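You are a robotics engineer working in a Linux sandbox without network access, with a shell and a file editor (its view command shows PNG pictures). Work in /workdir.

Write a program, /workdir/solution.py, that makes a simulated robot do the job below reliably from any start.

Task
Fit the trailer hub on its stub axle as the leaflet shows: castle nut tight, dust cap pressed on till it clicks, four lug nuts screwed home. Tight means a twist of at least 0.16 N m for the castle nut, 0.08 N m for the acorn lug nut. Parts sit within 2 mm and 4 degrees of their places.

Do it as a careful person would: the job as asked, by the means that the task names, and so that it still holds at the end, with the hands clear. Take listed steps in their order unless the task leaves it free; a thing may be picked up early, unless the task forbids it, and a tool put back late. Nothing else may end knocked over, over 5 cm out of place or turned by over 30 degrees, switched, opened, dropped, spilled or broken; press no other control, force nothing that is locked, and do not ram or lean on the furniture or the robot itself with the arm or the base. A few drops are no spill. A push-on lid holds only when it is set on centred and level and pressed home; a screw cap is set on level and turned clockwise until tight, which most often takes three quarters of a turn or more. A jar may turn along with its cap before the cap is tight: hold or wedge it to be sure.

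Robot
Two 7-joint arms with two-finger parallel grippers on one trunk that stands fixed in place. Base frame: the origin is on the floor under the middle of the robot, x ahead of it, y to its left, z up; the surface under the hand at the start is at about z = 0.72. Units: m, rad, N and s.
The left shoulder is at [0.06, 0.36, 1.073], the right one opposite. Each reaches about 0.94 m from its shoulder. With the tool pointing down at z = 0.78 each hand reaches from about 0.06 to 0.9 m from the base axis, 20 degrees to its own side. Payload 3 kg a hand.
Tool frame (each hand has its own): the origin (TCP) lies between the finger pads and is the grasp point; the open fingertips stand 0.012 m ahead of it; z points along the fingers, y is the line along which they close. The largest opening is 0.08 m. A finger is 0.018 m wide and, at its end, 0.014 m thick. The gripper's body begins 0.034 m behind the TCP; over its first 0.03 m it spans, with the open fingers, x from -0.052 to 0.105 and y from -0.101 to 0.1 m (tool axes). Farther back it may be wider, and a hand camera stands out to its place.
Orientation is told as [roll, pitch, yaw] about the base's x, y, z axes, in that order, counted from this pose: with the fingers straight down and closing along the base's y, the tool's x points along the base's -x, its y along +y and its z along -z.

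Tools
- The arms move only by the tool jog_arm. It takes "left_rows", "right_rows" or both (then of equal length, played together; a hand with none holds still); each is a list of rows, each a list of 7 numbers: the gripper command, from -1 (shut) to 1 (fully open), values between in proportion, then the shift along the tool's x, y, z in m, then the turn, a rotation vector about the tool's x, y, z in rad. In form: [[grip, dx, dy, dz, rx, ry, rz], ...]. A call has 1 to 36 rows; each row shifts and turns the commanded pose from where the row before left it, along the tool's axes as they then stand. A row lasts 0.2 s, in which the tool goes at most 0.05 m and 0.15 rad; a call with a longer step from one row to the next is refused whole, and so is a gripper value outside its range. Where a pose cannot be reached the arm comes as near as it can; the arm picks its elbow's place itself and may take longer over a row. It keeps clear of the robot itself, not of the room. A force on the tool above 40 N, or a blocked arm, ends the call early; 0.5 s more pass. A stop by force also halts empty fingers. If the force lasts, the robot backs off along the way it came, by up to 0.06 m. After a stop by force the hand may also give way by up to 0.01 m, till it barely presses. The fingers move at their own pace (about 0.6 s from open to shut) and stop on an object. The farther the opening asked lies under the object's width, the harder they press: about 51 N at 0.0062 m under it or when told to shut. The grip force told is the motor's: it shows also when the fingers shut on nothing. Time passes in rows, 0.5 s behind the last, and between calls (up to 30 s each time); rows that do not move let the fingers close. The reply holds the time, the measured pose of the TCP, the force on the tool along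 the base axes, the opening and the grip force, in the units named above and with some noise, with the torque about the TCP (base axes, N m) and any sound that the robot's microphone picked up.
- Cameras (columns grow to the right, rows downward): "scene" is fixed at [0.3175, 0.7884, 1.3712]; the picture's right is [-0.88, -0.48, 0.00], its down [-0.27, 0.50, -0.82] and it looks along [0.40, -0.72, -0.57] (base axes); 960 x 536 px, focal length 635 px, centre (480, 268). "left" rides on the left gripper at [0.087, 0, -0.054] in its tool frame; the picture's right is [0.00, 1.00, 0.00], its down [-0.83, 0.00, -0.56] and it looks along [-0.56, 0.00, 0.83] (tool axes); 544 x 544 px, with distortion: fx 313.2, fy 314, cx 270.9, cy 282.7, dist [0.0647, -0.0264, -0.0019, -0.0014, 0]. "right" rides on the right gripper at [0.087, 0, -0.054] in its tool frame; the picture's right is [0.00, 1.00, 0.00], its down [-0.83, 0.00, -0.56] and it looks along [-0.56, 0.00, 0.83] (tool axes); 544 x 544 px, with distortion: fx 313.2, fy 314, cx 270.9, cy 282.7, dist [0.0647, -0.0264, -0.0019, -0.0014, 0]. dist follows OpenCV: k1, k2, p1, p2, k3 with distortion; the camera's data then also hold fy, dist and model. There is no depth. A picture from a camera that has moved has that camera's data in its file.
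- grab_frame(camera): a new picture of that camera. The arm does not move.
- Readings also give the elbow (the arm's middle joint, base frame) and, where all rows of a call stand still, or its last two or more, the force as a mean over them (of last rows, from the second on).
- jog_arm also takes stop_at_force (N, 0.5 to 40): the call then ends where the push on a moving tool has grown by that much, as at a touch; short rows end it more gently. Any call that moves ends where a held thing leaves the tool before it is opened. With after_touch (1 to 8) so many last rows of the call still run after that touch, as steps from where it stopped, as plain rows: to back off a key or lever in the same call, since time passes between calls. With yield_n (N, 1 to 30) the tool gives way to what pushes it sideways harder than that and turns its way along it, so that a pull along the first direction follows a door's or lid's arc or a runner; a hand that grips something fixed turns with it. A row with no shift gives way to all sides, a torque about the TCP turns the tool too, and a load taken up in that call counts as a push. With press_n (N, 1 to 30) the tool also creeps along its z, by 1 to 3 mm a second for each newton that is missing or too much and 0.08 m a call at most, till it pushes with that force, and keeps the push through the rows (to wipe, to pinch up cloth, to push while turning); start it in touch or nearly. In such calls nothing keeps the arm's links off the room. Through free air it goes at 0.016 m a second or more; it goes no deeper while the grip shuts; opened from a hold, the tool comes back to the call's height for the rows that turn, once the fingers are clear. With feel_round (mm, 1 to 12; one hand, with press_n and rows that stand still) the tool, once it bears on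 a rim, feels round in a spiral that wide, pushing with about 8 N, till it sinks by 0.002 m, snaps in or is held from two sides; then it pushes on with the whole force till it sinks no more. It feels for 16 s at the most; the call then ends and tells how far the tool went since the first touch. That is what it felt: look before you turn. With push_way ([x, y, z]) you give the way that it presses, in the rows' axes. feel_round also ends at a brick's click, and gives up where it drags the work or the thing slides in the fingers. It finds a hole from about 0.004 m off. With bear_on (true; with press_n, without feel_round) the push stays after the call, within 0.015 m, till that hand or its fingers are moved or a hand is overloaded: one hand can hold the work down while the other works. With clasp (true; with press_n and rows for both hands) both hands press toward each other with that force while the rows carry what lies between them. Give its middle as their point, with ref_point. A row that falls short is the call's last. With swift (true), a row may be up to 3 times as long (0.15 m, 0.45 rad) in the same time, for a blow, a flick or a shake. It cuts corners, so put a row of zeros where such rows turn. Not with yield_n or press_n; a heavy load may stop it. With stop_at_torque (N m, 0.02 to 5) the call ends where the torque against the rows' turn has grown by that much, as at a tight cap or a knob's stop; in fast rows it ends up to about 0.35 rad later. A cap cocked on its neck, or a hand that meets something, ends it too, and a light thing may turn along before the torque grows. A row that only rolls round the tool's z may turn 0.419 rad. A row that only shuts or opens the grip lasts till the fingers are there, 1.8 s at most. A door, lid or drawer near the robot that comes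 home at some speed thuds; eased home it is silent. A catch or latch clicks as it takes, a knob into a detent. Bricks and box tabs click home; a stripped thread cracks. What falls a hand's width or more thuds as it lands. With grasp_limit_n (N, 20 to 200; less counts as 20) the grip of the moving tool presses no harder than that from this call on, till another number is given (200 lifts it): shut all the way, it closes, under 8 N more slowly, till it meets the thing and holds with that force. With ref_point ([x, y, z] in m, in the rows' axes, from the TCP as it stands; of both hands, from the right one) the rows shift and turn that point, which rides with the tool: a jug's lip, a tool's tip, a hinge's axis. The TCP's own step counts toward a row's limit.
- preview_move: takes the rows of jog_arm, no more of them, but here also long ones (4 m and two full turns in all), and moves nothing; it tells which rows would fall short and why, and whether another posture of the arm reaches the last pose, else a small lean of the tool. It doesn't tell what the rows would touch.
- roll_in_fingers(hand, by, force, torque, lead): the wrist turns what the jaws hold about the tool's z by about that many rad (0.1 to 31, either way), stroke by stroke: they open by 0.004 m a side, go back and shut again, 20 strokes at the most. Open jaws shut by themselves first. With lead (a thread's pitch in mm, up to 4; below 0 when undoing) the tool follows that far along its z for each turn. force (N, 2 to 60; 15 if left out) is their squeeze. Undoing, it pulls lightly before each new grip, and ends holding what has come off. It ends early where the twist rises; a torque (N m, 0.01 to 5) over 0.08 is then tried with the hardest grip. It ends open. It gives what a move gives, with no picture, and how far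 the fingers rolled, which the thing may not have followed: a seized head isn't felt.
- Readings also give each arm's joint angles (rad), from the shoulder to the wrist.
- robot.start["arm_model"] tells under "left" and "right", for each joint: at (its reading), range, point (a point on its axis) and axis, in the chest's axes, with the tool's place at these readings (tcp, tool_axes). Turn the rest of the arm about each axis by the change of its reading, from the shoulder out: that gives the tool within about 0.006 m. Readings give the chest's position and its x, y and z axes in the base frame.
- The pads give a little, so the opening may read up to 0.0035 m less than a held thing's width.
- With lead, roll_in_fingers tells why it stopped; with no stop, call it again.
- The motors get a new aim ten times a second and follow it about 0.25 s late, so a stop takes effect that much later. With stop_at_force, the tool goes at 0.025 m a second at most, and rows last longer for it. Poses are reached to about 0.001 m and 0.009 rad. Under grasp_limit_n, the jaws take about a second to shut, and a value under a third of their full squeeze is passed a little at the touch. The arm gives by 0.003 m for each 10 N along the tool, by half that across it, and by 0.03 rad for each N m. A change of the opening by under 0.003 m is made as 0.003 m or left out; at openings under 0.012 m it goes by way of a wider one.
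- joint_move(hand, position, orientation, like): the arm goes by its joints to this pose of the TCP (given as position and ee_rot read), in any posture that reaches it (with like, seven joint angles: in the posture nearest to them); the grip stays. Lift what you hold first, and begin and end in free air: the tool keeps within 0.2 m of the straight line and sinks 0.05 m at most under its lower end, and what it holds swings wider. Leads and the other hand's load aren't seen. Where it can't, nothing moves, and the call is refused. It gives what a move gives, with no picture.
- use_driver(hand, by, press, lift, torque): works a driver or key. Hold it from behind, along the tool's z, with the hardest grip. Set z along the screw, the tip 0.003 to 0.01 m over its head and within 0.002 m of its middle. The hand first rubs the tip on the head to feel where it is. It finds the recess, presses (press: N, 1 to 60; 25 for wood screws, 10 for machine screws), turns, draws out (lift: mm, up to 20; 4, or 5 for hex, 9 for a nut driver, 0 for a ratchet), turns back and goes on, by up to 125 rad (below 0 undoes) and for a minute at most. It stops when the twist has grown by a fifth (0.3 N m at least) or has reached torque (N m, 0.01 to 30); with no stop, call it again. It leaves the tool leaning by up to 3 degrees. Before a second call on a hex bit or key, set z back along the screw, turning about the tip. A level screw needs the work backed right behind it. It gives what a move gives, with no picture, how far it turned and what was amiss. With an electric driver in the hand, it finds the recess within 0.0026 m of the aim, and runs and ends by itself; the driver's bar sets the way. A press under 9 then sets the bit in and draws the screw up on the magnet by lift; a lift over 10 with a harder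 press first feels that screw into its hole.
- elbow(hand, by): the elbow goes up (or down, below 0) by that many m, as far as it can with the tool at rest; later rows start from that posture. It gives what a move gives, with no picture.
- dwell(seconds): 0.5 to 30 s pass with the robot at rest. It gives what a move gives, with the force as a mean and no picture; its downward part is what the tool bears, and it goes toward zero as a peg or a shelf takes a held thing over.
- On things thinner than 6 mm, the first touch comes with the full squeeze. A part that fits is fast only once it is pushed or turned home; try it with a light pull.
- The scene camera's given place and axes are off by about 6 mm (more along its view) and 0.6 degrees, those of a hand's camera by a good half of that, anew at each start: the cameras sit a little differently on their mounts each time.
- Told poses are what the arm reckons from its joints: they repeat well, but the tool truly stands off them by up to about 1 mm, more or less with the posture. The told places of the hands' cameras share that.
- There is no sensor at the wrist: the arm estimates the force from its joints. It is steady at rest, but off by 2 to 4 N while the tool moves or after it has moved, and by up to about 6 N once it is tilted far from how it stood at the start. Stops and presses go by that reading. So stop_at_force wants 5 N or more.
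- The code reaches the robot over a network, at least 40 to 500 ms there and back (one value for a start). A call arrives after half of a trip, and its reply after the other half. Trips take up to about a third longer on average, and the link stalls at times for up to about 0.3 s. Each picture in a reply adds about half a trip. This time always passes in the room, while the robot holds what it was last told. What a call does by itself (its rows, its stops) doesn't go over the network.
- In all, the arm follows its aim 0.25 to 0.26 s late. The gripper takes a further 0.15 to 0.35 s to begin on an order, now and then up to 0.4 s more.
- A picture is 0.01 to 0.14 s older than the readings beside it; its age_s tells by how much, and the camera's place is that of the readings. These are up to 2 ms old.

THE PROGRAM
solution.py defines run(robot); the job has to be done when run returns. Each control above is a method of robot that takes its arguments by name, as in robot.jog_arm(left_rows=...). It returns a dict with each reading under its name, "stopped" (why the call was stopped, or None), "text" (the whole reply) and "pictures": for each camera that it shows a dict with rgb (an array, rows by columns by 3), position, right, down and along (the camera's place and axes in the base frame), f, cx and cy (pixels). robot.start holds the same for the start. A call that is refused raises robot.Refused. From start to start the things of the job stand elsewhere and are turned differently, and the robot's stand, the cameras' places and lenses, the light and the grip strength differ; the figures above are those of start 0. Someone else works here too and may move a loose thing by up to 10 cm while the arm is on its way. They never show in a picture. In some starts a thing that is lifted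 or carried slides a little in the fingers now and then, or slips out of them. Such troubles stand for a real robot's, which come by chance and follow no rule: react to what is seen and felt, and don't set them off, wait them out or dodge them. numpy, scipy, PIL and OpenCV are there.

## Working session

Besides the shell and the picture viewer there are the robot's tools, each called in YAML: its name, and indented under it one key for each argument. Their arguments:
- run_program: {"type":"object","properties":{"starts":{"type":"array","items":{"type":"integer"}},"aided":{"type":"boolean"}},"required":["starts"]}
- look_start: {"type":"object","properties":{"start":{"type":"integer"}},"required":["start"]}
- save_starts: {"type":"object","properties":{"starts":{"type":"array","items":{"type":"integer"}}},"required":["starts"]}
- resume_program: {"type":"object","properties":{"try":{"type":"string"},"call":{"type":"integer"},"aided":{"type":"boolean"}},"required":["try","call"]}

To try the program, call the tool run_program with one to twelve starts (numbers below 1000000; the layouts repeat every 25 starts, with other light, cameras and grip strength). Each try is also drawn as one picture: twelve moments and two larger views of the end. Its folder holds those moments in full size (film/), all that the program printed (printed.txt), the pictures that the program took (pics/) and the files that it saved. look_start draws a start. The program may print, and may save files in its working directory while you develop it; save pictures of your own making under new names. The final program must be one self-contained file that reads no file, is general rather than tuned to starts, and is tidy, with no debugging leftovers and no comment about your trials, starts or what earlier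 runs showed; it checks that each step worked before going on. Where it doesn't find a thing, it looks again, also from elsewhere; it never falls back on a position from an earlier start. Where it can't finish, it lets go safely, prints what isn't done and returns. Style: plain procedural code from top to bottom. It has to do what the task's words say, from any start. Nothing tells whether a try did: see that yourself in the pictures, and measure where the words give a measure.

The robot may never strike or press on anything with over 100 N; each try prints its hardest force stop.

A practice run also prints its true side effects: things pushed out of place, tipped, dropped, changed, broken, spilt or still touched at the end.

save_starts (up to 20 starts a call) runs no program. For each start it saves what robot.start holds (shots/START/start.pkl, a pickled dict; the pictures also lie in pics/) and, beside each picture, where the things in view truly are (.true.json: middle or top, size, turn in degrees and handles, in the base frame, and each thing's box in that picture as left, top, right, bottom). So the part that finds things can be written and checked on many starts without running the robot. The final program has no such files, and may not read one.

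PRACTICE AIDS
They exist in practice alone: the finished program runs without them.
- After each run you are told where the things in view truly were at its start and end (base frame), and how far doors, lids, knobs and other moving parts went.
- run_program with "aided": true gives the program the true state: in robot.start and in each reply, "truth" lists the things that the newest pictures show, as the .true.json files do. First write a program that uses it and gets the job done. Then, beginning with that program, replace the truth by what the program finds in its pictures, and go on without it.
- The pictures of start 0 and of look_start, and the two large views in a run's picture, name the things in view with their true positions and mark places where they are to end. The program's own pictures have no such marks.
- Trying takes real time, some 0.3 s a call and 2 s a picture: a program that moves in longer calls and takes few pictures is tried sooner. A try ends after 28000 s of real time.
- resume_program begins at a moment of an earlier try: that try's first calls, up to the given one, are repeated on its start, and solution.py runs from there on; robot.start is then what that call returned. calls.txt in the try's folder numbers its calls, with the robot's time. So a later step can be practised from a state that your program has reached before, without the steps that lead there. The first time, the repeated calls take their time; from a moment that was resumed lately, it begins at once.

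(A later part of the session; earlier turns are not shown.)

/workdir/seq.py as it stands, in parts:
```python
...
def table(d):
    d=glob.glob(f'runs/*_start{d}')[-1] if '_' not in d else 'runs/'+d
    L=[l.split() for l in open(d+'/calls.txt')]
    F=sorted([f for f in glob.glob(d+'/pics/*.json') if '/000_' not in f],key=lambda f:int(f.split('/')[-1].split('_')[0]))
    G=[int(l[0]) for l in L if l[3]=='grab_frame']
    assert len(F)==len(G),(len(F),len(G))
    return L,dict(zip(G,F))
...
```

View /workdir/runs/053_start422/film.png

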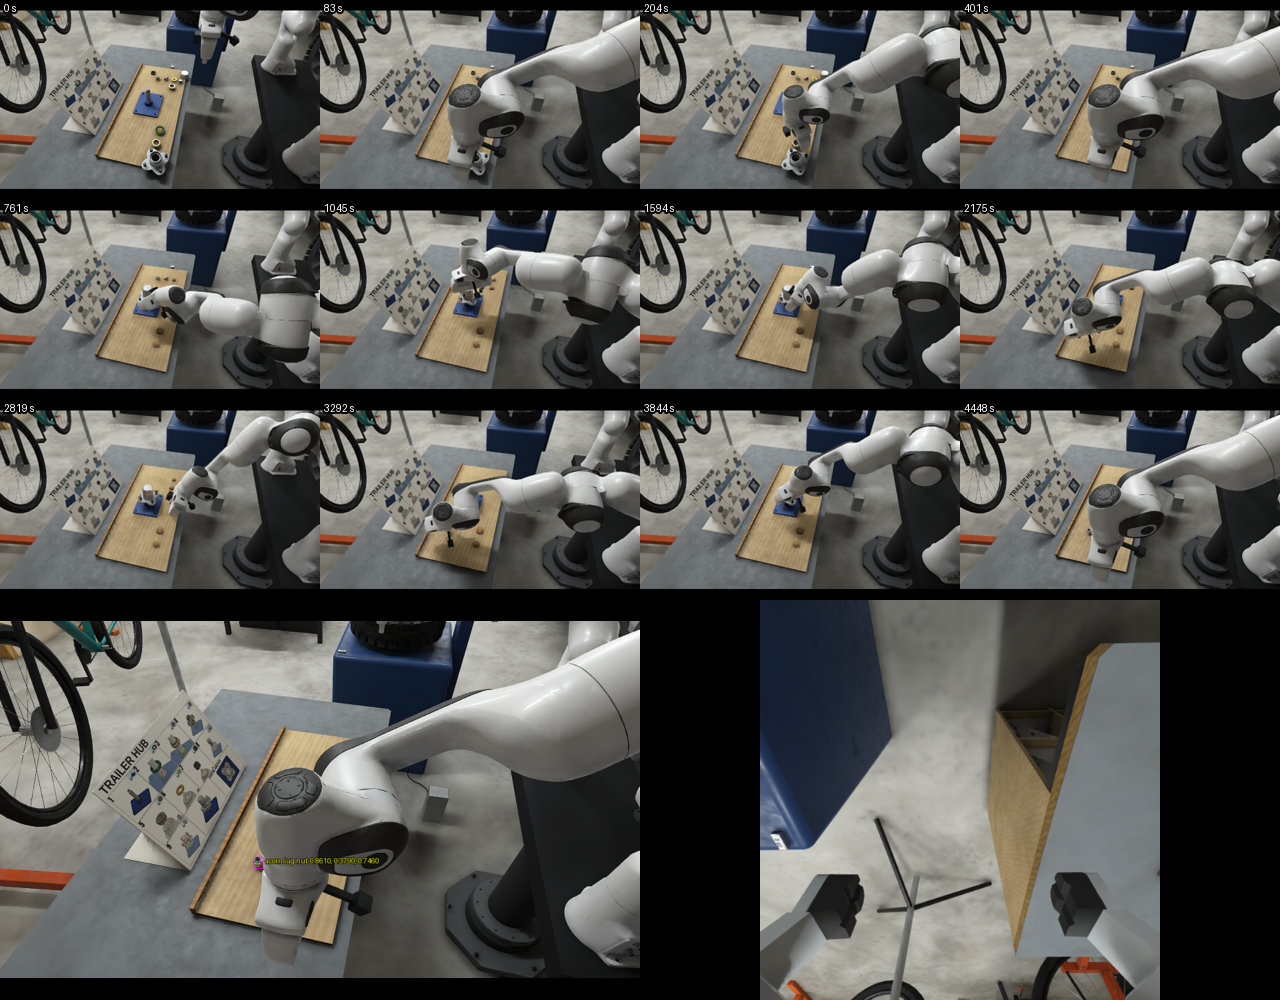

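```bash
cd /workdir; cat seq.py; cat runs/053_start422/printed.txt; head -5 runs/053_start422/calls.txt | cut -c1-300; ls runs/053_start422; ls runs/053_start422/pics | wc -l; cat src/k_lugs.py src/l_run.py
```

```text
import sys,glob,json,re,numpy as np
from PIL import Image,ImageDraw
def table(d):
    d=glob.glob(f'runs/*_start{d}')[-1] if '_' not in d else 'runs/'+d
    L=[l.split() for l in open(d+'/calls.txt')]
    F=sorted([f for f in glob.glob(d+'/pics/*.json') if '/000_' not in f],key=lambda f:int(f.split('/')[-1].split('_')[0]))
    G=[int(l[0]) for l in L if l[3]=='grab_frame']
    assert len(F)==len(G),(len(F),len(G))
    return L,dict(zip(G,F))
if __name__=='__main__':
    L,P=table(sys.argv[1])
    if sys.argv[2]=='show':
        cs=[int(c) for c in sys.argv[3:]]; n=min(len(cs),4 if len(cs)>6 else 3); s=400 if n==4 else 500
        out=Image.new('RGB',(s*n,s*((len(cs)+n-1)//n)))
        for i,c in enumerate(cs):
            im=Image.open(P[c][:-4]+'png').convert('RGB').resize((s,s),Image.LANCZOS); ImageDraw.Draw(im).text((4,4),str(c),fill='yellow'); out.paste(im,(s*(i%n),s*(i//n)))
        out.save('v/a.png'); sys.exit()
    a,b=int(sys.argv[2]),int(sys.argv[3]); out=[]
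    for l in L:
        n=int(l[0])
        if a<=n<=b:
            if n in P:
                j=json.load(open(P[n])); p=np.array(j['position']); al=np.array(j['along']); g=p+al*(0.732-p[2])/al[2]
                out.append(f" {n}:{float(l[1]):.0f}s{P[n].split('_')[-1][0].upper()}({p[0]*1e3:.0f},{p[1]*1e3:.0f},{p[2]*1e3-732:.0f}) ")
            else: out.append({'jog_arm':'j','preview_move':'p','joint_move':'M'}.get(l[3],'['+l[3]+']'))
    print(''.join(out))
Not done: lug nut
1 3.7 s jog_arm
2 4.9 s joint_move
3 5.0 s preview_move
4 8.9 s jog_arm
5 9.0 s grab_frame
calls.txt
film
film.png
pics
printed.txt
solution.py
828


# ---------------------------------------------------------------- the lug nuts

# Each nut is screwed on at the same angle round the axle, where the left hand has room; the hub is turned to it.
WORK_ANGLE = 135 * DEG
STUD_TOP = 81.5 * MM
LUG_PITCH = 1.27 * MM
LUG_TAPS = np.array([[0, 0, 0], [1.5, 0, 0], [-1.5, 0, 0], [3, 0, 0], [-3, 0, 0], [0, 2, 0], [0, -2, 0]]) * MM


def at_stud(angle, height, swing):
    """The tool's pose with a nut between its fingertips, leaning away from the hub and swung round the stud."""
    axes = attitude(angle - np.pi + swing, 30 * DEG)
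    return STUD_CIRCLE * heading(angle) + height * UP - 5 * MM * axes[:, 2], axes


def swung(angle, height, start, end, step):
    return [at_stud(angle, height, swing) for swing in np.linspace(start, end, int(abs(end - start) / step) + 2)[1:]]


def reach_stud(job, arm, pose, opening):
    """Bring the open fingers round a stud or its nut, from above."""
    arm.opening = opening
    hover = (pose[0] - HOVER * pose[1][:, 2], pose[1])
    if not travel(job, arm, hover, route(arm, hover, pose), 4 * MM):
        return False
    move(arm, pose[0], step=10 * MM, stop_at_force=7)
    if np.linalg.norm(arm.place - pose[0]) < 3 * MM:
        arm.aim = pose if not arm.stopped else arm.aim
        return True
    leave_stud(arm, opening)
    return False


def leave_stud(arm, opening=34 * MM):
    arm.held = None
    set_fingers(arm, opening)
    shift(arm, -HOVER * arm.aim[1][:, 2], step=10 * MM)


def look_at_stud(job):
    """The angle of the stud that is nearest to the work angle, and the height of a nut on it, if there is one."""
    hub = next(thing for thing in job.fitted if thing.kind == "hub")
    views = []
    for _ in range(3):
        views += look_at(job, job.left, STUD_CIRCLE * heading(WORK_ANGLE) + 70 * MM * UP, 0.16, 3, views, hub)
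        follow_board(job, views)
        fit = fit_upright("capped hub", views, np.zeros(3), np.array([PARTS["hub"].seat]))
        if fit.share > 0.17:
            break
    else:
        return None, None
    angle = WORK_ANGLE + wrapped(np.arctan2(fit.pose[1][1, 0], fit.pose[1][0, 0]), 90 * DEG)
    stud = fit.pose[0] + STUD_CIRCLE * heading(angle)
    hub.solids = make_thing("hub", (hub.pose[0], turn(UP * (angle - 45 * DEG)))).solids
    hub.solids[3::2, 4:] = 12 * MM, 100 * MM
    nut = fit_upright("lug nut", views, stud, np.arange(76, 97, 2) * MM)
    return angle, nut.pose[0][2] if nut.share > 0.17 else None


def turn_hub(job, arm, angle, has_nut):
    """Take the stud that stands at an angle between the fingers and lead it round to the work angle."""
    height, width = 78 * MM, 26 * MM if has_nut else 15 * MM
    swing = np.clip(WORK_ANGLE - angle, -30 * DEG, 30 * DEG)
    if not reach_stud(job, arm, at_stud(angle, height, swing), width + 12 * MM):
        return
    set_fingers(arm, width)
    # A nut has more play between the fingers, so it is led a little beyond.
    sweep = WORK_ANGLE - angle + has_nut * np.clip(WORK_ANGLE - angle, -1.5 * DEG, 1.5 * DEG)
    shares = np.linspace(0, 1, int(abs(sweep) / (5 * DEG)) + 2)[1:]
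    follow(arm, [at_stud(angle + share * sweep, height, swing * (1 - share)) for share in shares])
    set_fingers(arm, 0, grasp_limit_n=20)
    leave_stud(arm)


def set_nut_on_stud(job, arm, angle):
    """Lower the held nut onto the stud and give it a first turn."""
    stud, rim, yaw = STUD_CIRCLE * heading(angle), STUD_TOP + SHAPES["lug nut"].foot, angle - np.pi
    if not bring_over(job, arm, stud + (rim + 10 * MM) * UP, yaw, 8 * MM):
        return False
    if not lower_onto(arm, rim - 2 * MM, rim, rim - 14 * MM, LUG_TAPS @ turn(UP * yaw).T):
        return False
    middle, pitch = arm.aim[0] + arm.aim[1] @ arm.held.pose[0], upright_pitch(arm.held.pose[1][:, 2])
    follow(arm, [holding_at(arm.held, middle, yaw - swing * DEG, pitch) for swing in (6, 12)])
    leave_stud(arm)
    return True


def run_down_nut(arm, angle, height, count):
    """Give the nut quick strokes of a sixth of a turn each."""
    for first in range(0, count, 3):
        level = height - first * LUG_PITCH / 6
        turning, back = (swung(angle, level, way * 30 * DEG, -way * 30 * DEG, 16 * DEG) for way in (1, -1))
        poses = back[-1:] + turning + turning[-1:] + back
        openings = [18 * MM] * (len(turning) + 1) + [29 * MM] * (len(back) + 1)
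        repeats = min(3, count - first)
        if not follow(arm, poses * repeats, openings * repeats, swift=True, grasp_limit_n=200):
            return False
    return True


def tighten_nut(arm, angle, height):
    """Turn the nut on, stroke by stroke, till the twist rises twice running."""
    swing, stops = 30 * DEG, 0
    for _ in range(22):
        set_fingers(arm, 0, grasp_limit_n=40)
        follow(arm, swung(angle, height, swing, min(-30 * DEG, swing - 20 * DEG), 5 * DEG), stop_at_torque=0.35)
        reached = wrapped(lean_and_yaw(arm, arm.place, arm.axes)[1] - angle + np.pi)
        stops = 0 if "torque" not in arm.stopped else 1 if swing - reached > 15 * DEG else stops + 1
        if stops == 2:
            return True
        set_fingers(arm, 29 * MM)
        swing = reached + 60 * DEG if reached < -20 * DEG else reached
        follow(arm, swung(angle, height, reached, swing, 7 * DEG))
    return False


def screw_home(job, arm, angle, height):
    """Screw down the nut that stands at a height on the stud."""
    seat = PARTS["lug nut"].seat
    if not reach_stud(job, arm, at_stud(angle, height, 30 * DEG), 34 * MM):
        return False
    count = int((height - seat - 1.2 * MM) / LUG_PITCH * 6)
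    tight = run_down_nut(arm, angle, height, count) and tighten_nut(arm, angle, seat + 2 * MM)
    leave_stud(arm)
    return tight


def fit_lug_nuts(job):
    """Screw a nut home on each stud in turn, and leave the hub turned as the leaflet shows it."""
    arm, in_work, tight = job.left, False, False
    for _ in range(40):
        angle, height = look_at_stud(job)
        if angle is None:
            return False
        home = height is not None and height < PARTS["lug nut"].seat + 2 * MM
        if in_work and tight and home:
            job.todo.remove("lug nut")
            in_work, job.setbacks = False, 0
        if job.todo and home and not in_work:
            turn_hub(job, arm, angle + 90 * DEG, False)
        elif abs(angle - WORK_ANGLE) > (8 if job.todo else 2) * DEG:
            turn_hub(job, arm, angle, height is not None)
        elif not job.todo:
            return True
        elif height is not None:
            in_work, tight = True, screw_home(job, arm, angle, height)
        elif fetch(job, "lug nut"):
            in_work, tight = set_nut_on_stud(job, arm, angle), False
            if not in_work:
                recover(job, arm)
        else:
            return False
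    return False


# ---------------------------------------------------------------- the job

def locate_axle(job, start):
    """Roughly where the axle stands. Where the first pictures don't show it, the hands look from other places."""
    pictures = [straightened(start["pictures"][name]) for name in ("left", "right")]
    for x, y in ((0.55, 0.2), (0.45, 0.35), (0.65, 0.3)):
        if find_plate(pictures) is not None:
            break
        for arm in (job.left, job.right):
            move(arm, [x, np.copysign(y, arm.shoulder[1]), 0.38], attitude(0.0))
            pictures.append(snap(arm).picture)
    return find_plate(pictures)


def get_to_know_the_bench(job, start):
    """Find the axle, calibrate both hands' cameras on its plate and find the parts."""
    origin = locate_axle(job, start)
    if origin is None:
        return False
    set_origin(job.right, origin)
    views = []
    for arm in (job.right, job.left):
        set_origin(job.left, job.right.origin)
        taken = calibrate(job, arm)
        if not taken:
            return False
        views += taken
    search(job, views=views)
    for _ in range(8):
        doubtful = [thing for thing in job.loose if not thing.sure]
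        if doubtful:
            inspect(job, nearer_arm(job, doubtful[0].pose[0]), doubtful[0])
        elif any(lacking(job, kind) for kind in PARTS):
            search(job)
    return True


def do_steps(job):
    if not job.fitted:
        clear_behind_axle(job)
    while job.todo[0] != "lug nut":
        job.setbacks = 0
        if not fit_on_axle(job, job.todo[0]):
            return False
        job.todo.pop(0)
    return fit_lug_nuts(job)


def make_job(robot):
    return SimpleNamespace(left=make_arm(robot, "left"), right=make_arm(robot, "right"), loose=[], fitted=[], empty=[],
                           unknown=ANY_PART, todo=list(PARTS) + ["lug nut"] * 3, setbacks=0)


def run(robot):
    job, done = make_job(robot), False
    try:
        done = get_to_know_the_bench(job, robot.start) and do_steps(job)
    except robot.Refused as refusal:
        print("A move was refused:", refusal)
    for arm in (job.left, job.right):
        empty_hand(job, arm)
        park(job, arm)
    print("The hub is fitted." if done else "Not done: " + (", ".join(job.todo) or "turning the hub to its angle"))
```

```bash
cd /workdir && export OMP_NUM_THREADS=1 OPENBLAS_NUM_THREADS=1; python - <<'E'
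import sys; sys.argv=['x']
from seq import *
L,P=table('053_start422')
for l in L:
    if float(l[1])>1500: print(l); break
E
python seq.py 053_start422 780 1500 | fold -w 4000
```

```text
['816', '1502.5', 's', 'jog_arm']
pj 782:1386sL(659,205,176) pjjjjjjjjjjjjjjjjjjjjjjjjjjjjjjjjjjjjjjjjjjjjjjjjjjjjjjjjjjjjjjjjjjjjjjjjjjjjjjjjjjjjjpj 871:1617sL(696,235,204) pj 874:1620sL(760,323,175) pj 877:1624sL(792,208,232) pjjjjjjjpj 888:1643sL(711,262,203) pj 891:1646sL(724,108,237) pj 894:1650sL(659,205,176) jMpj 899:1662sR(669,-213,115) pj 902:1665sR(765,-293,116) pj 905:1669sR(859,-214,91) pj 908:1673sR(761,-299,94) jjjpjjjjjMpj 921:1701sL(600,79,132) pj 924:1705sL(695,158,131) pj 927:1708sL(790,79,105) pj 930:1710sL(812,94,216) pj 933:1714sL(640,238,216) pj 936:1718sL(528,44,216) pj 939:1720sL(648,88,260) pj 942:1725sL(606,128,134) pj 945:1728sL(628,250,109) pj 948:1732sL(744,208,134) pj 951:1739sL(614,80,70) jjjpj 957:1750sL(708,276,122) jjjjjjjjjjjjjjjjjjjjjjjjjjjjjjjjjjjjjjjjjjpjjjjpj 1007:1806sL(696,237,203) pj 1010:1809sL(760,324,176) pj 1013:1813sL(792,209,231) pj 1016:1816sL(857,367,135) pj 1019:1820sL(740,410,133) pj 1022:1824sL(720,287,134) pj 1025:1829sL(780,440,71) jjjpj 1031:1838sL(708,275,122) jjjjjjjjjjjjjjjjjjjjjjjjjjjjjjjjjjjjjjjjjjpjjjjpj 1081:1896sL(695,237,203) pj 1084:1899sL(760,324,177) pj 1087:1903sL(792,210,231) pj 1090:1906sL(857,407,134) pj 1093:1910sL(742,449,134) pj 1096:1913sL(720,327,134) pj 1099:1916sL(733,290,70) jjjpj 1105:1927sL(705,273,121) jjjjjjjjjjjjjjjjjjjjjjjjjjjjjjjjjjjjjjjjjjpjjjjpj 1155:1983sL(696,236,203) pj 1158:1986sL(759,324,176) pj 1161:1990sL(791,209,231) pj 1164:1993sL(917,387,133) pj 1167:1996sL(823,466,109) pj 1170:2000sL(739,397,109) pj 1173:2003sL(828,458,70) jjjpj 1179:2012sL(707,275,121) jjjjjjjjjjjjjjjjjjjjjjjjjjjjjjjjjjjjjjjjjjpjjjjpj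 1229:2070sL(695,236,204) pj 1232:2074sL(759,325,176) pj 1235:2078sL(791,210,231) pj 1238:2081sL(896,407,134) pj 1241:2085sL(781,449,134) pj 1244:2088sL(760,328,134) pj 1247:2091sL(774,288,70) jjjpj 1253:2104sL(706,275,122) j 1255:2105sL(706,275,120) jjjjjjjjjjjjjjjjjjjjjjjjjjjjjjjjjjjjjjjjjjpjjjjpj 1305:2161sL(695,235,203) pj 1308:2164sL(759,324,176) pj 1311:2168sL(791,208,231) pj 1314:2172sL(885,436,152) pj 1317:2176sL(787,513,111) pj 1320:2179sL(732,419,110) pj 1323:2182sL(762,361,88) jjjpjjjjpj 1334:2197sL(758,350,109) pj 1337:2200sL(739,456,109) pj 1340:2204sL(850,465,150) pj 1343:2207sL(826,519,71) jjjpj 1349:2217sL(708,275,123) jjjjjjjjjjjjjjjjjjjjjjjjjjjjjjjjjjjjjjjjjjpjjjjpj 1399:2270sL(736,283,204) pj 1402:2273sL(660,205,177) pj 1405:2276sL(705,74,202) pj 1408:2281sL(760,357,109) pj 1411:2285sL(886,360,150) pj 1414:2289sL(843,426,110) pj 1417:2292sL(812,407,66) jjjpj 1423:2300sL(711,275,131) j 1425:2302sL(710,278,112) jjjjjjjjjjjjjjjjjjjjjjjjjjjjjjjjjjjjjjjjjjpjjjjpj 1475:2357sL(736,281,204) pj 1478:2360sL(660,206,176) pj 1481:2363sL(705,74,201) pj 1484:2368sL(742,367,134) pj 1487:2371sL(721,489,134) pj 1490:2375sL(844,489,134) pj 1493:2379sL(769,540,70) jjjpj 1499:2389sL(711,277,121) j
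```

```bash
cd /workdir && sed -n 108,170p src/c_plan.py; sed -n 1,125p src/i_grasp.py
```

```text
        step, level = 30 * MM, min(start[0][2], goal[0][2])
    ways = []
    for via in vias:
        places, axes = map(np.array, zip(start, *route_through(arm, [start, *via, goal], 0.95 * step)))
        needed = places[:, 2] + lift_needed(placed(body, places, axes), np.concatenate([solids, LITTER]), margin)
        needed = np.maximum(maximum_filter1d(needed, 3), [start[0][2], *[level] * (len(places) - 2), goal[0][2]])
        places[:, 2] = np.minimum(np.maximum.accumulate(needed), np.maximum.accumulate(needed[::-1])[::-1])
        effort = strain(arm, places, axes)
        cost = (effort[np.argmax(np.isfinite(effort)):].sum() / 20 + places[:, 2].sum()
                + 15 * exposure(places).sum() * bool(arm.held))
        if np.isfinite(cost):
            ways.append((cost, route_through(arm, [start, *zip(places, axes), goal], step)))
    return [way for _, way in sorted(ways, key=lambda pair: pair[0])]


def is_parked(arm):
    return np.linalg.norm(arm.place + arm.origin - PARKING[arm.name]) < 10 * MM


def park(job, arm):
    """Take a hand out of the way and bring its arm into the plain posture."""
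    if is_parked(arm):
        return
    goal = (PARKING[arm.name] - arm.origin, attitude(0.0))
    ways = ways_to(arm, solids_of(job), goal)
    if not (ways and follow(arm, ways[0])):
        move(arm, np.append(arm.aim[0][:2], 0.3))
    try:
        take_reading(arm, arm.robot.joint_move(hand=arm.name, position=PARKING[arm.name].tolist(),
                                               orientation=[0, 0, 0], like=PLAIN_POSTURE))
        arm.aim = goal if is_parked(arm) else (arm.place, arm.axes)
    except arm.robot.Refused:
        move(arm, *goal)


def free_way(job, arm, goal, beyond=(), margin=12 * MM):
    """A way to a pose that is free, and that the arm can follow, on through the poses beyond. Or None.

    Where the arm's posture forbids it, the arm starts afresh from its parking place.
    """
    for _ in range(2):
        ways = ways_to(arm, solids_of(job), goal, margin)
        for way in ways:
            if can_follow(arm, [*way, *beyond]):
                return way
        if not ways or is_parked(arm):
            break
        park(job, arm)
    return None


def travel(job, arm, goal, beyond=(), margin=12 * MM):
    way = free_way(job, arm, goal, beyond, margin)
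    if not (way and follow(arm, way)):
        return False
    true_up(arm, 0.3)
    return True


def other_arm(job, arm):
    return job.right if arm is job.left else job.left


# ---------------------------------------------------------------- choosing a grasp

def is_upside_down(thing):
    return thing.pose[1][2, 2] < (-0.7 if thing.kind == "lug nut" else -0.35)


def taking_frame(thing):
    """Axes of a thing of which z points to the side that the hand comes from; x runs along a lying lug nut."""
    along = thing.pose[1][:, 2]
    if thing.kind == "lug nut" and abs(along[2]) < 0.7:
        across = unit(np.cross(UP, along))
        return np.array([along, across, np.cross(along, across)]).T
    return thing.pose[1] @ UPSIDE_DOWN if is_upside_down(thing) else thing.pose[1]


def upright_pitch(along):
    """The tool's pitch at which a part stands upright, from the part's axis in the tool's frame."""
    return np.arctan2(-along[..., 0], -along[..., 2])


def fit_for_mounting(kind, along):
    middle = 38 * DEG if kind == "lug nut" else 0
    return (np.abs(upright_pitch(along) - middle) < 14 * DEG) & (np.abs(along[..., 1]) < np.sin(8 * DEG))


def way_out(axes):
    """The steepest direction in which open fingers leave what lies between them."""
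    return unit(UP - axes[..., 2:, 1] * axes[..., 1])


def grasp_choices(job, arm, thing, mounting):
    """Tool poses at a thing with what they cost, cheapest first; the room that they need isn't checked yet."""
    kind, part, frame = thing.kind, PARTS[thing.kind], taking_frame(thing)
    low = part.low if mounting or kind == "hub" else min(part.low, 4 * MM)
    pitches = [-52, -45, -37, -30, -24, -18, -10, 0, 12, 19, 25]
    if frame[2, 2] < 0.7:
        pitches += [-105, -90, -77, -64, 38, 50, 62, 76, 90, 105]
    yaws, pitches, heights, aside, spare = (grid.ravel() for grid in np.meshgrid(
        np.arange(0, 360, 15) * DEG, np.array(pitches) * DEG, np.arange(low, part.high + 0.1 * MM, 1.5 * MM),
        np.array([0] if mounting else [0, -3, 3, -6, 6]) * MM, np.array([16, 9, 5]) * MM))
    askew = wrapped(yaws, part.step * DEG)
    # A flat ring is reached by the lower corners of leaning fingers.
    corner = (9 * MM * np.abs(np.sin(pitches)) + FINGERTIP * (np.cos(pitches) - 1)) * (kind in ("seal", "washer"))
    axes = frame @ attitude(yaws, pitches)
    out = way_out(axes) if frame[2, 2] > 0.7 else frame[:, 2]
    offsets = (heights + corner)[:, None] * out + aside[:, None] * np.cross(out, axes[..., 1])
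    places, along = thing.pose[0] + offsets, thing.pose[1][:, 2] @ axes
    usable = (np.abs(askew) < 31 * DEG) & (axes[:, 2, 2] < -0.4)
    overhang = part.aside + 20 * MM * (1 - frame[2, 2]) * (kind == "hub")
    usable &= np.abs(np.sum(offsets * axes[..., 0], 1)) < overhang
    if mounting:
        usable &= (np.abs(askew) < DEG) & fit_for_mounting(kind, along) & (kind != "seal" or frame[2, 2] > 0.99)
    cost = np.full(len(places), np.inf)
    cost[usable] = strain(arm, places[usable], axes[usable])
    if mounting and kind != "lug nut":
        pitch = upright_pitch(along[usable])
        cost[usable] += np.abs(pitch) + 0.5 * strain(arm, np.tile(0.15 * UP, (len(pitch), 1)), attitude(0.0, pitch))
    cost += (50 * (heights - low) + 70 * np.abs(aside) + 35 * (16 * MM - spare) + 4 * askew ** 2
             + 0.4 * (1 + axes[:, 2, 2]) + np.abs(axes[:, 2, 1]) + np.abs(pitches - pitches.clip(-52 * DEG, 25 * DEG))
             + 0.05 * np.abs(lean_and_yaw(arm, places, axes)[1] - yaw_middle(arm, places)))
    # After setbacks chance has a say, so that the same grasp isn't tried over and over.
    doubt = 0.12 * min(job.setbacks, 5)
    cost += CHANCE.uniform(0, 0.02 + doubt, len(cost)) + doubt * (1 + np.cos(yaws + CHANCE.uniform(0, 2 * np.pi)))
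    order = np.argsort(cost)[:np.isfinite(cost).sum()]
    squared = frame @ attitude((yaws - askew)[order] * (kind != "seal"), pitches[order])
    return cost[order], places[order], axes[order], spare[order], np.swapaxes(squared, 1, 2) @ thing.pose[1]


def grasps(job, arm, thing, mounting, count=6):
    """The best ways to take a thing, either as it has to be mounted or just to carry it."""
    cost, places, axes, spare, gripped = grasp_choices(job, arm, thing, mounting)
    solids = solids_of(job, thing)
    gaps = np.array([clearance(thing.pose[0][None] * [1, 1, 0], [solid]) for solid in solids])
    close, hull = solids[gaps < 80 * MM], placed(SHAPES[thing.kind].hull, *thing.pose)
    found = []
    for some in np.array_split(np.arange(len(cost)), len(cost) // 150 + 1):
        if not len(some) or len(found) >= count and cost[some[0]] > found[count - 1].cost:
            break
        local = (hull - places[some, None]) @ axes[some]
        opening = np.minimum(2 * np.abs(local[..., 1]).max(1) + spare[some], 76 * MM)
        fingers = placed(finger_points(opening), places[some], axes[some])
        shut = clearance(placed(finger_points(PARTS[thing.kind].width), places[some], axes[some]), FIXTURE[:4])
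        room = np.minimum(*(clearance(fingers + rise * way_out(axes[some, None]), close) for rise in (3 * MM, 15 * MM)))
        free = ((np.minimum(shut, clearance(fingers, close)) > 0.3 * MM) & (room > 1.2 * MM)
                & (local[..., 2].min(1) > -31 * MM))
        for best, width, gap in zip(some[free], opening[free], room[free]):
            hand = clearance(placed(HAND_POINTS, places[best], axes[best]), solids[gaps < 0.25])
            if hand > 3 * MM:
                tight = max(0, 1 - gap / (4 * MM)) + 0.5 * max(0, 1 - hand / (10 * MM))
                found.append(SimpleNamespace(cost=cost[best] + tight, pose=(places[best], axes[best]), opening=width,
                                             gripped=gripped[best], light=mounting and thing.kind == "seal"))
        found.sort(key=lambda grasp: grasp.cost)
    return found[:count]


# ---------------------------------------------------------------- picking up and setting down

HOVER = 40 * MM
SEAL_SQUEEZE = 42 * MM


def in_hand(arm, pose):
    """A pose in the tool's frame, midway between the fingers."""
    return (pose[0] - arm.place) @ arm.axes * [1, 0, 1], arm.axes.T @ pose[1]


def held_pose(arm):
    return arm.place + arm.axes @ arm.held.pose[0], arm.axes @ arm.held.pose[1]


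def holding_at(held, place, yaw, pitch):
    """Tool poses that bring the middle of the held part to a place."""
    axes = attitude(yaw, pitch)
    return place - axes @ held.pose[0], axes


def see_held(arm):
    """Check in a picture that the part is in the hand, and note how it has slid or swung in the fingers.

    One picture tells distance badly. So the soft seal, and any part that seems to have moved little, is taken to
    have slid straight down.
    """
    held, view, (place, axes) = arm.held, snap(arm), held_pose(arm)
```

```bash
cd /workdir && export OMP_NUM_THREADS=1 OPENBLAS_NUM_THREADS=1; python seq.py 053_start422 show 871 877 888 894 951 957 1007 1010 1013 1031 1105 1179; sed -n 1,140p src/j_mount.py
```

```text
# ---------------------------------------------------------------- fitting the parts on the axle

AXLE_TOP = 126 * MM
CASTLE_YAW, CASTLE_GRIP, CASTLE_PITCH = 60 * DEG, 129.5 * MM, 1.5 * MM
TAPS = np.array([[0, 0, 0]] + [radius * heading(angle * DEG) for radius, first in ((1.1, 0), (2.2, 30))
                               for angle in range(first, 360, 60)]) * MM


def held_height(arm):
    return held_pose(arm)[0][2]


def bring_over(job, arm, place, yaw, margin):
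    """Carry the held part, upright, to a place, and allow for any slide in the fingers on the way."""
    for _ in range(3):
        goal = holding_at(arm.held, place, yaw, upright_pitch(arm.held.pose[1][:, 2]))
        near = np.linalg.norm(goal[0] - arm.aim[0]) < 20 * MM
        way = route(arm, arm.aim, goal, 10 * MM) if near else free_way(job, arm, goal, margin=margin)
        before = arm.held.pose
        if not (way and carry_through(arm, way) and see_held(arm)):
            return False
        if not fit_for_mounting(arm.held.kind, arm.held.pose[1][:, 2]):
            return False
        if arm.held.pose is before:
            break
    return True


def lower_onto(arm, rim, narrow, bottom, taps):
    """Lower the held part over a rim and through a narrow place; the heights are those of its middle.

    The hand steers onto its line while the part still has play. Where that lands on the rim, it tries beside.
    """
    (start, axes), top = arm.aim, held_height(arm)
    for offset in taps:
        line = start + offset - top * UP
        move(arm, line + top * UP, axes)
        for height in np.linspace(top, narrow + 1.5 * MM, 4)[1:]:
            true_up(arm, 0.6)
            if not move(arm, line + height * UP, axes, step=10 * MM, stop_at_force=6):
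                break
        else:
            true_up(arm, 0.6)
            if move(arm, line + max(narrow - 8 * MM, bottom) * UP, axes, step=2 * MM, stop_at_force=6):
                move(arm, line + bottom * UP, axes, step=10 * MM, stop_at_force=6)
        if held_height(arm) < rim - 3 * MM:
            return True
        move(arm, np.append(arm.aim[0][:2], start[2]), axes, step=10 * MM)
        if not still_holds(arm):
            break
    return False


def lowest_height(job, arm):
    """How low the held part's middle can be brought over the axle before the hand meets something."""
    heights = np.arange(PARTS[arm.held.kind].seat - 2 * MM, held_height(arm), 0.5 * MM)
    places = arm.aim[0] + (heights[:, None] - held_height(arm)) * UP
    body = np.concatenate([HAND_POINTS, finger_points(arm.width)])
    return heights[np.argmax(clearance(placed(body, places, arm.aim[1]), solids_of(job)) > 1.5 * MM)]


def put_on_axle(job, arm):
    """Lower the held part over the spindle as far as it or the hand goes, and let go of it."""
    kind = arm.held.kind
    clear = AXLE_TOP + SHAPES[kind].foot
    rim = PARTS[kind].seat + 10 * MM if kind == "dust cap" else clear
    narrow = rim - {"washer": 0, "castle nut": 0, "dust cap": 2}.get(kind, 14) * MM
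    if not bring_over(job, arm, (clear + 18 * MM) * UP, CASTLE_YAW if kind == "castle nut" else 0.0, 16 * MM):
        return False
    if kind == "seal":
        # Squeezed, it only passes the thread; over that it is let out.
        shift(arm, (AXLE_TOP - 7 * MM - held_height(arm)) * UP, step=10 * MM, stop_at_force=6)
        set_fingers(arm, 47 * MM)
    if not lower_onto(arm, rim, narrow, rim - 8 * MM if kind == "castle nut" else lowest_height(job, arm), TAPS):
        return False
    let_go(arm, 0.17 - arm.place[2])
    return True


def push_down(job, arm, kind, yaw):
    """Level a ring that hangs askew on the spindle, with a fingertip on either side, so that it slides down."""
    arm.opening = 44 * MM if kind == "hub" else 28 * MM
    if travel(job, arm, (0.16 * UP, attitude(yaw)), margin=4 * MM):
        bottom = max(PARTS[kind].seat + SHAPES[kind].foot + FINGERTIP - 6 * MM, 98 * MM)
        move(arm, bottom * UP, attitude(yaw), step=2 * MM, stop_at_force=15)
        move(arm, 0.16 * UP, step=15 * MM)


def come_from_side(job, arm, height, opening):
    """Lean the hand far over, so that it can get down the spindle. Gives its way in, at whose start it stands."""
    arm.opening = opening
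    for yaw in np.array([200, 180, 220, 160]) * DEG:
        middle, axes = height * UP + 8 * MM * heading(yaw), attitude(yaw, -60 * DEG)
        way_in = route(arm, (middle + 50 * MM * (heading(yaw) + UP), axes), (middle, axes), 10 * MM)
        room = clearance(placed(HAND_POINTS, *map(np.array, zip(*way_in))), solids_of(job)).min()
        if room > 2 * MM and travel(job, arm, way_in[0], way_in, 4 * MM):
            return [place for place, _ in way_in]
    return None


def centre_seal(job, arm):
    """Where the seal has caught on the edge of its land, take it from the side and lead it to the middle."""
    views = look_at(job, arm, PARTS["seal"].seat * UP, 0.165, 3, subject=job.fitted[-1])
    fit = fit_askew("seal", views, grid_round((PARTS["seal"].seat + 4 * MM) * UP, 3 * MM), (5, 12))
    way_in = fit.share > PARTS["seal"].share and come_from_side(job, arm, 44 * MM, 66 * MM)
    if not way_in:
        return False
    if move(arm, way_in[-1] + fit.pose[0] * [1, 1, 0], step=10 * MM, stop_at_force=7):
        set_fingers(arm, 48 * MM, grasp_limit_n=200)
        move(arm, way_in[-1], step=2 * MM, stop_at_force=7)
        shift(arm, -2 * MM * UP, stop_at_force=7)
        set_fingers(arm, 66 * MM)
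    return move(arm, way_in[0], step=15 * MM)


def push_inner_bearing_home(job, arm):
    """Push the inner bearing down the foot of the spindle, with the corners of the fingertips on either side."""
    way_in = come_from_side(job, arm, 104 * MM, 30 * MM)
    if way_in:
        if move(arm, way_in[-1], step=10 * MM, stop_at_force=7):
            shift(arm, -41 * MM * UP, step=3 * MM, stop_at_force=12)
            move(arm, way_in[-1], step=15 * MM)
        move(arm, way_in[0], step=15 * MM)


def tighten_castle_nut(job, arm):
    """Turn the castle nut clockwise, stroke by stroke, till the twist rises twice running."""
    arm.opening, yaw, stops = 42 * MM, CASTLE_YAW, 0
    if not travel(job, arm, (0.16 * UP, attitude(yaw))):
        return False
    move(arm, CASTLE_GRIP * UP, step=10 * MM, stop_at_force=7)
    for _ in range(18 if abs(arm.place[2] - CASTLE_GRIP) < 3 * MM else 0):
        set_fingers(arm, 0, grasp_limit_n=40)
        if not 27 * MM < arm.width < 36 * MM:
            break
        end = yaw - 60 * DEG if stops else CASTLE_YAW - 240 * DEG
        move(arm, (CASTLE_GRIP - CASTLE_PITCH * (yaw - end) / (2 * np.pi)) * UP, attitude(end), angle=0.12,
             stop_at_torque=0.45)
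```

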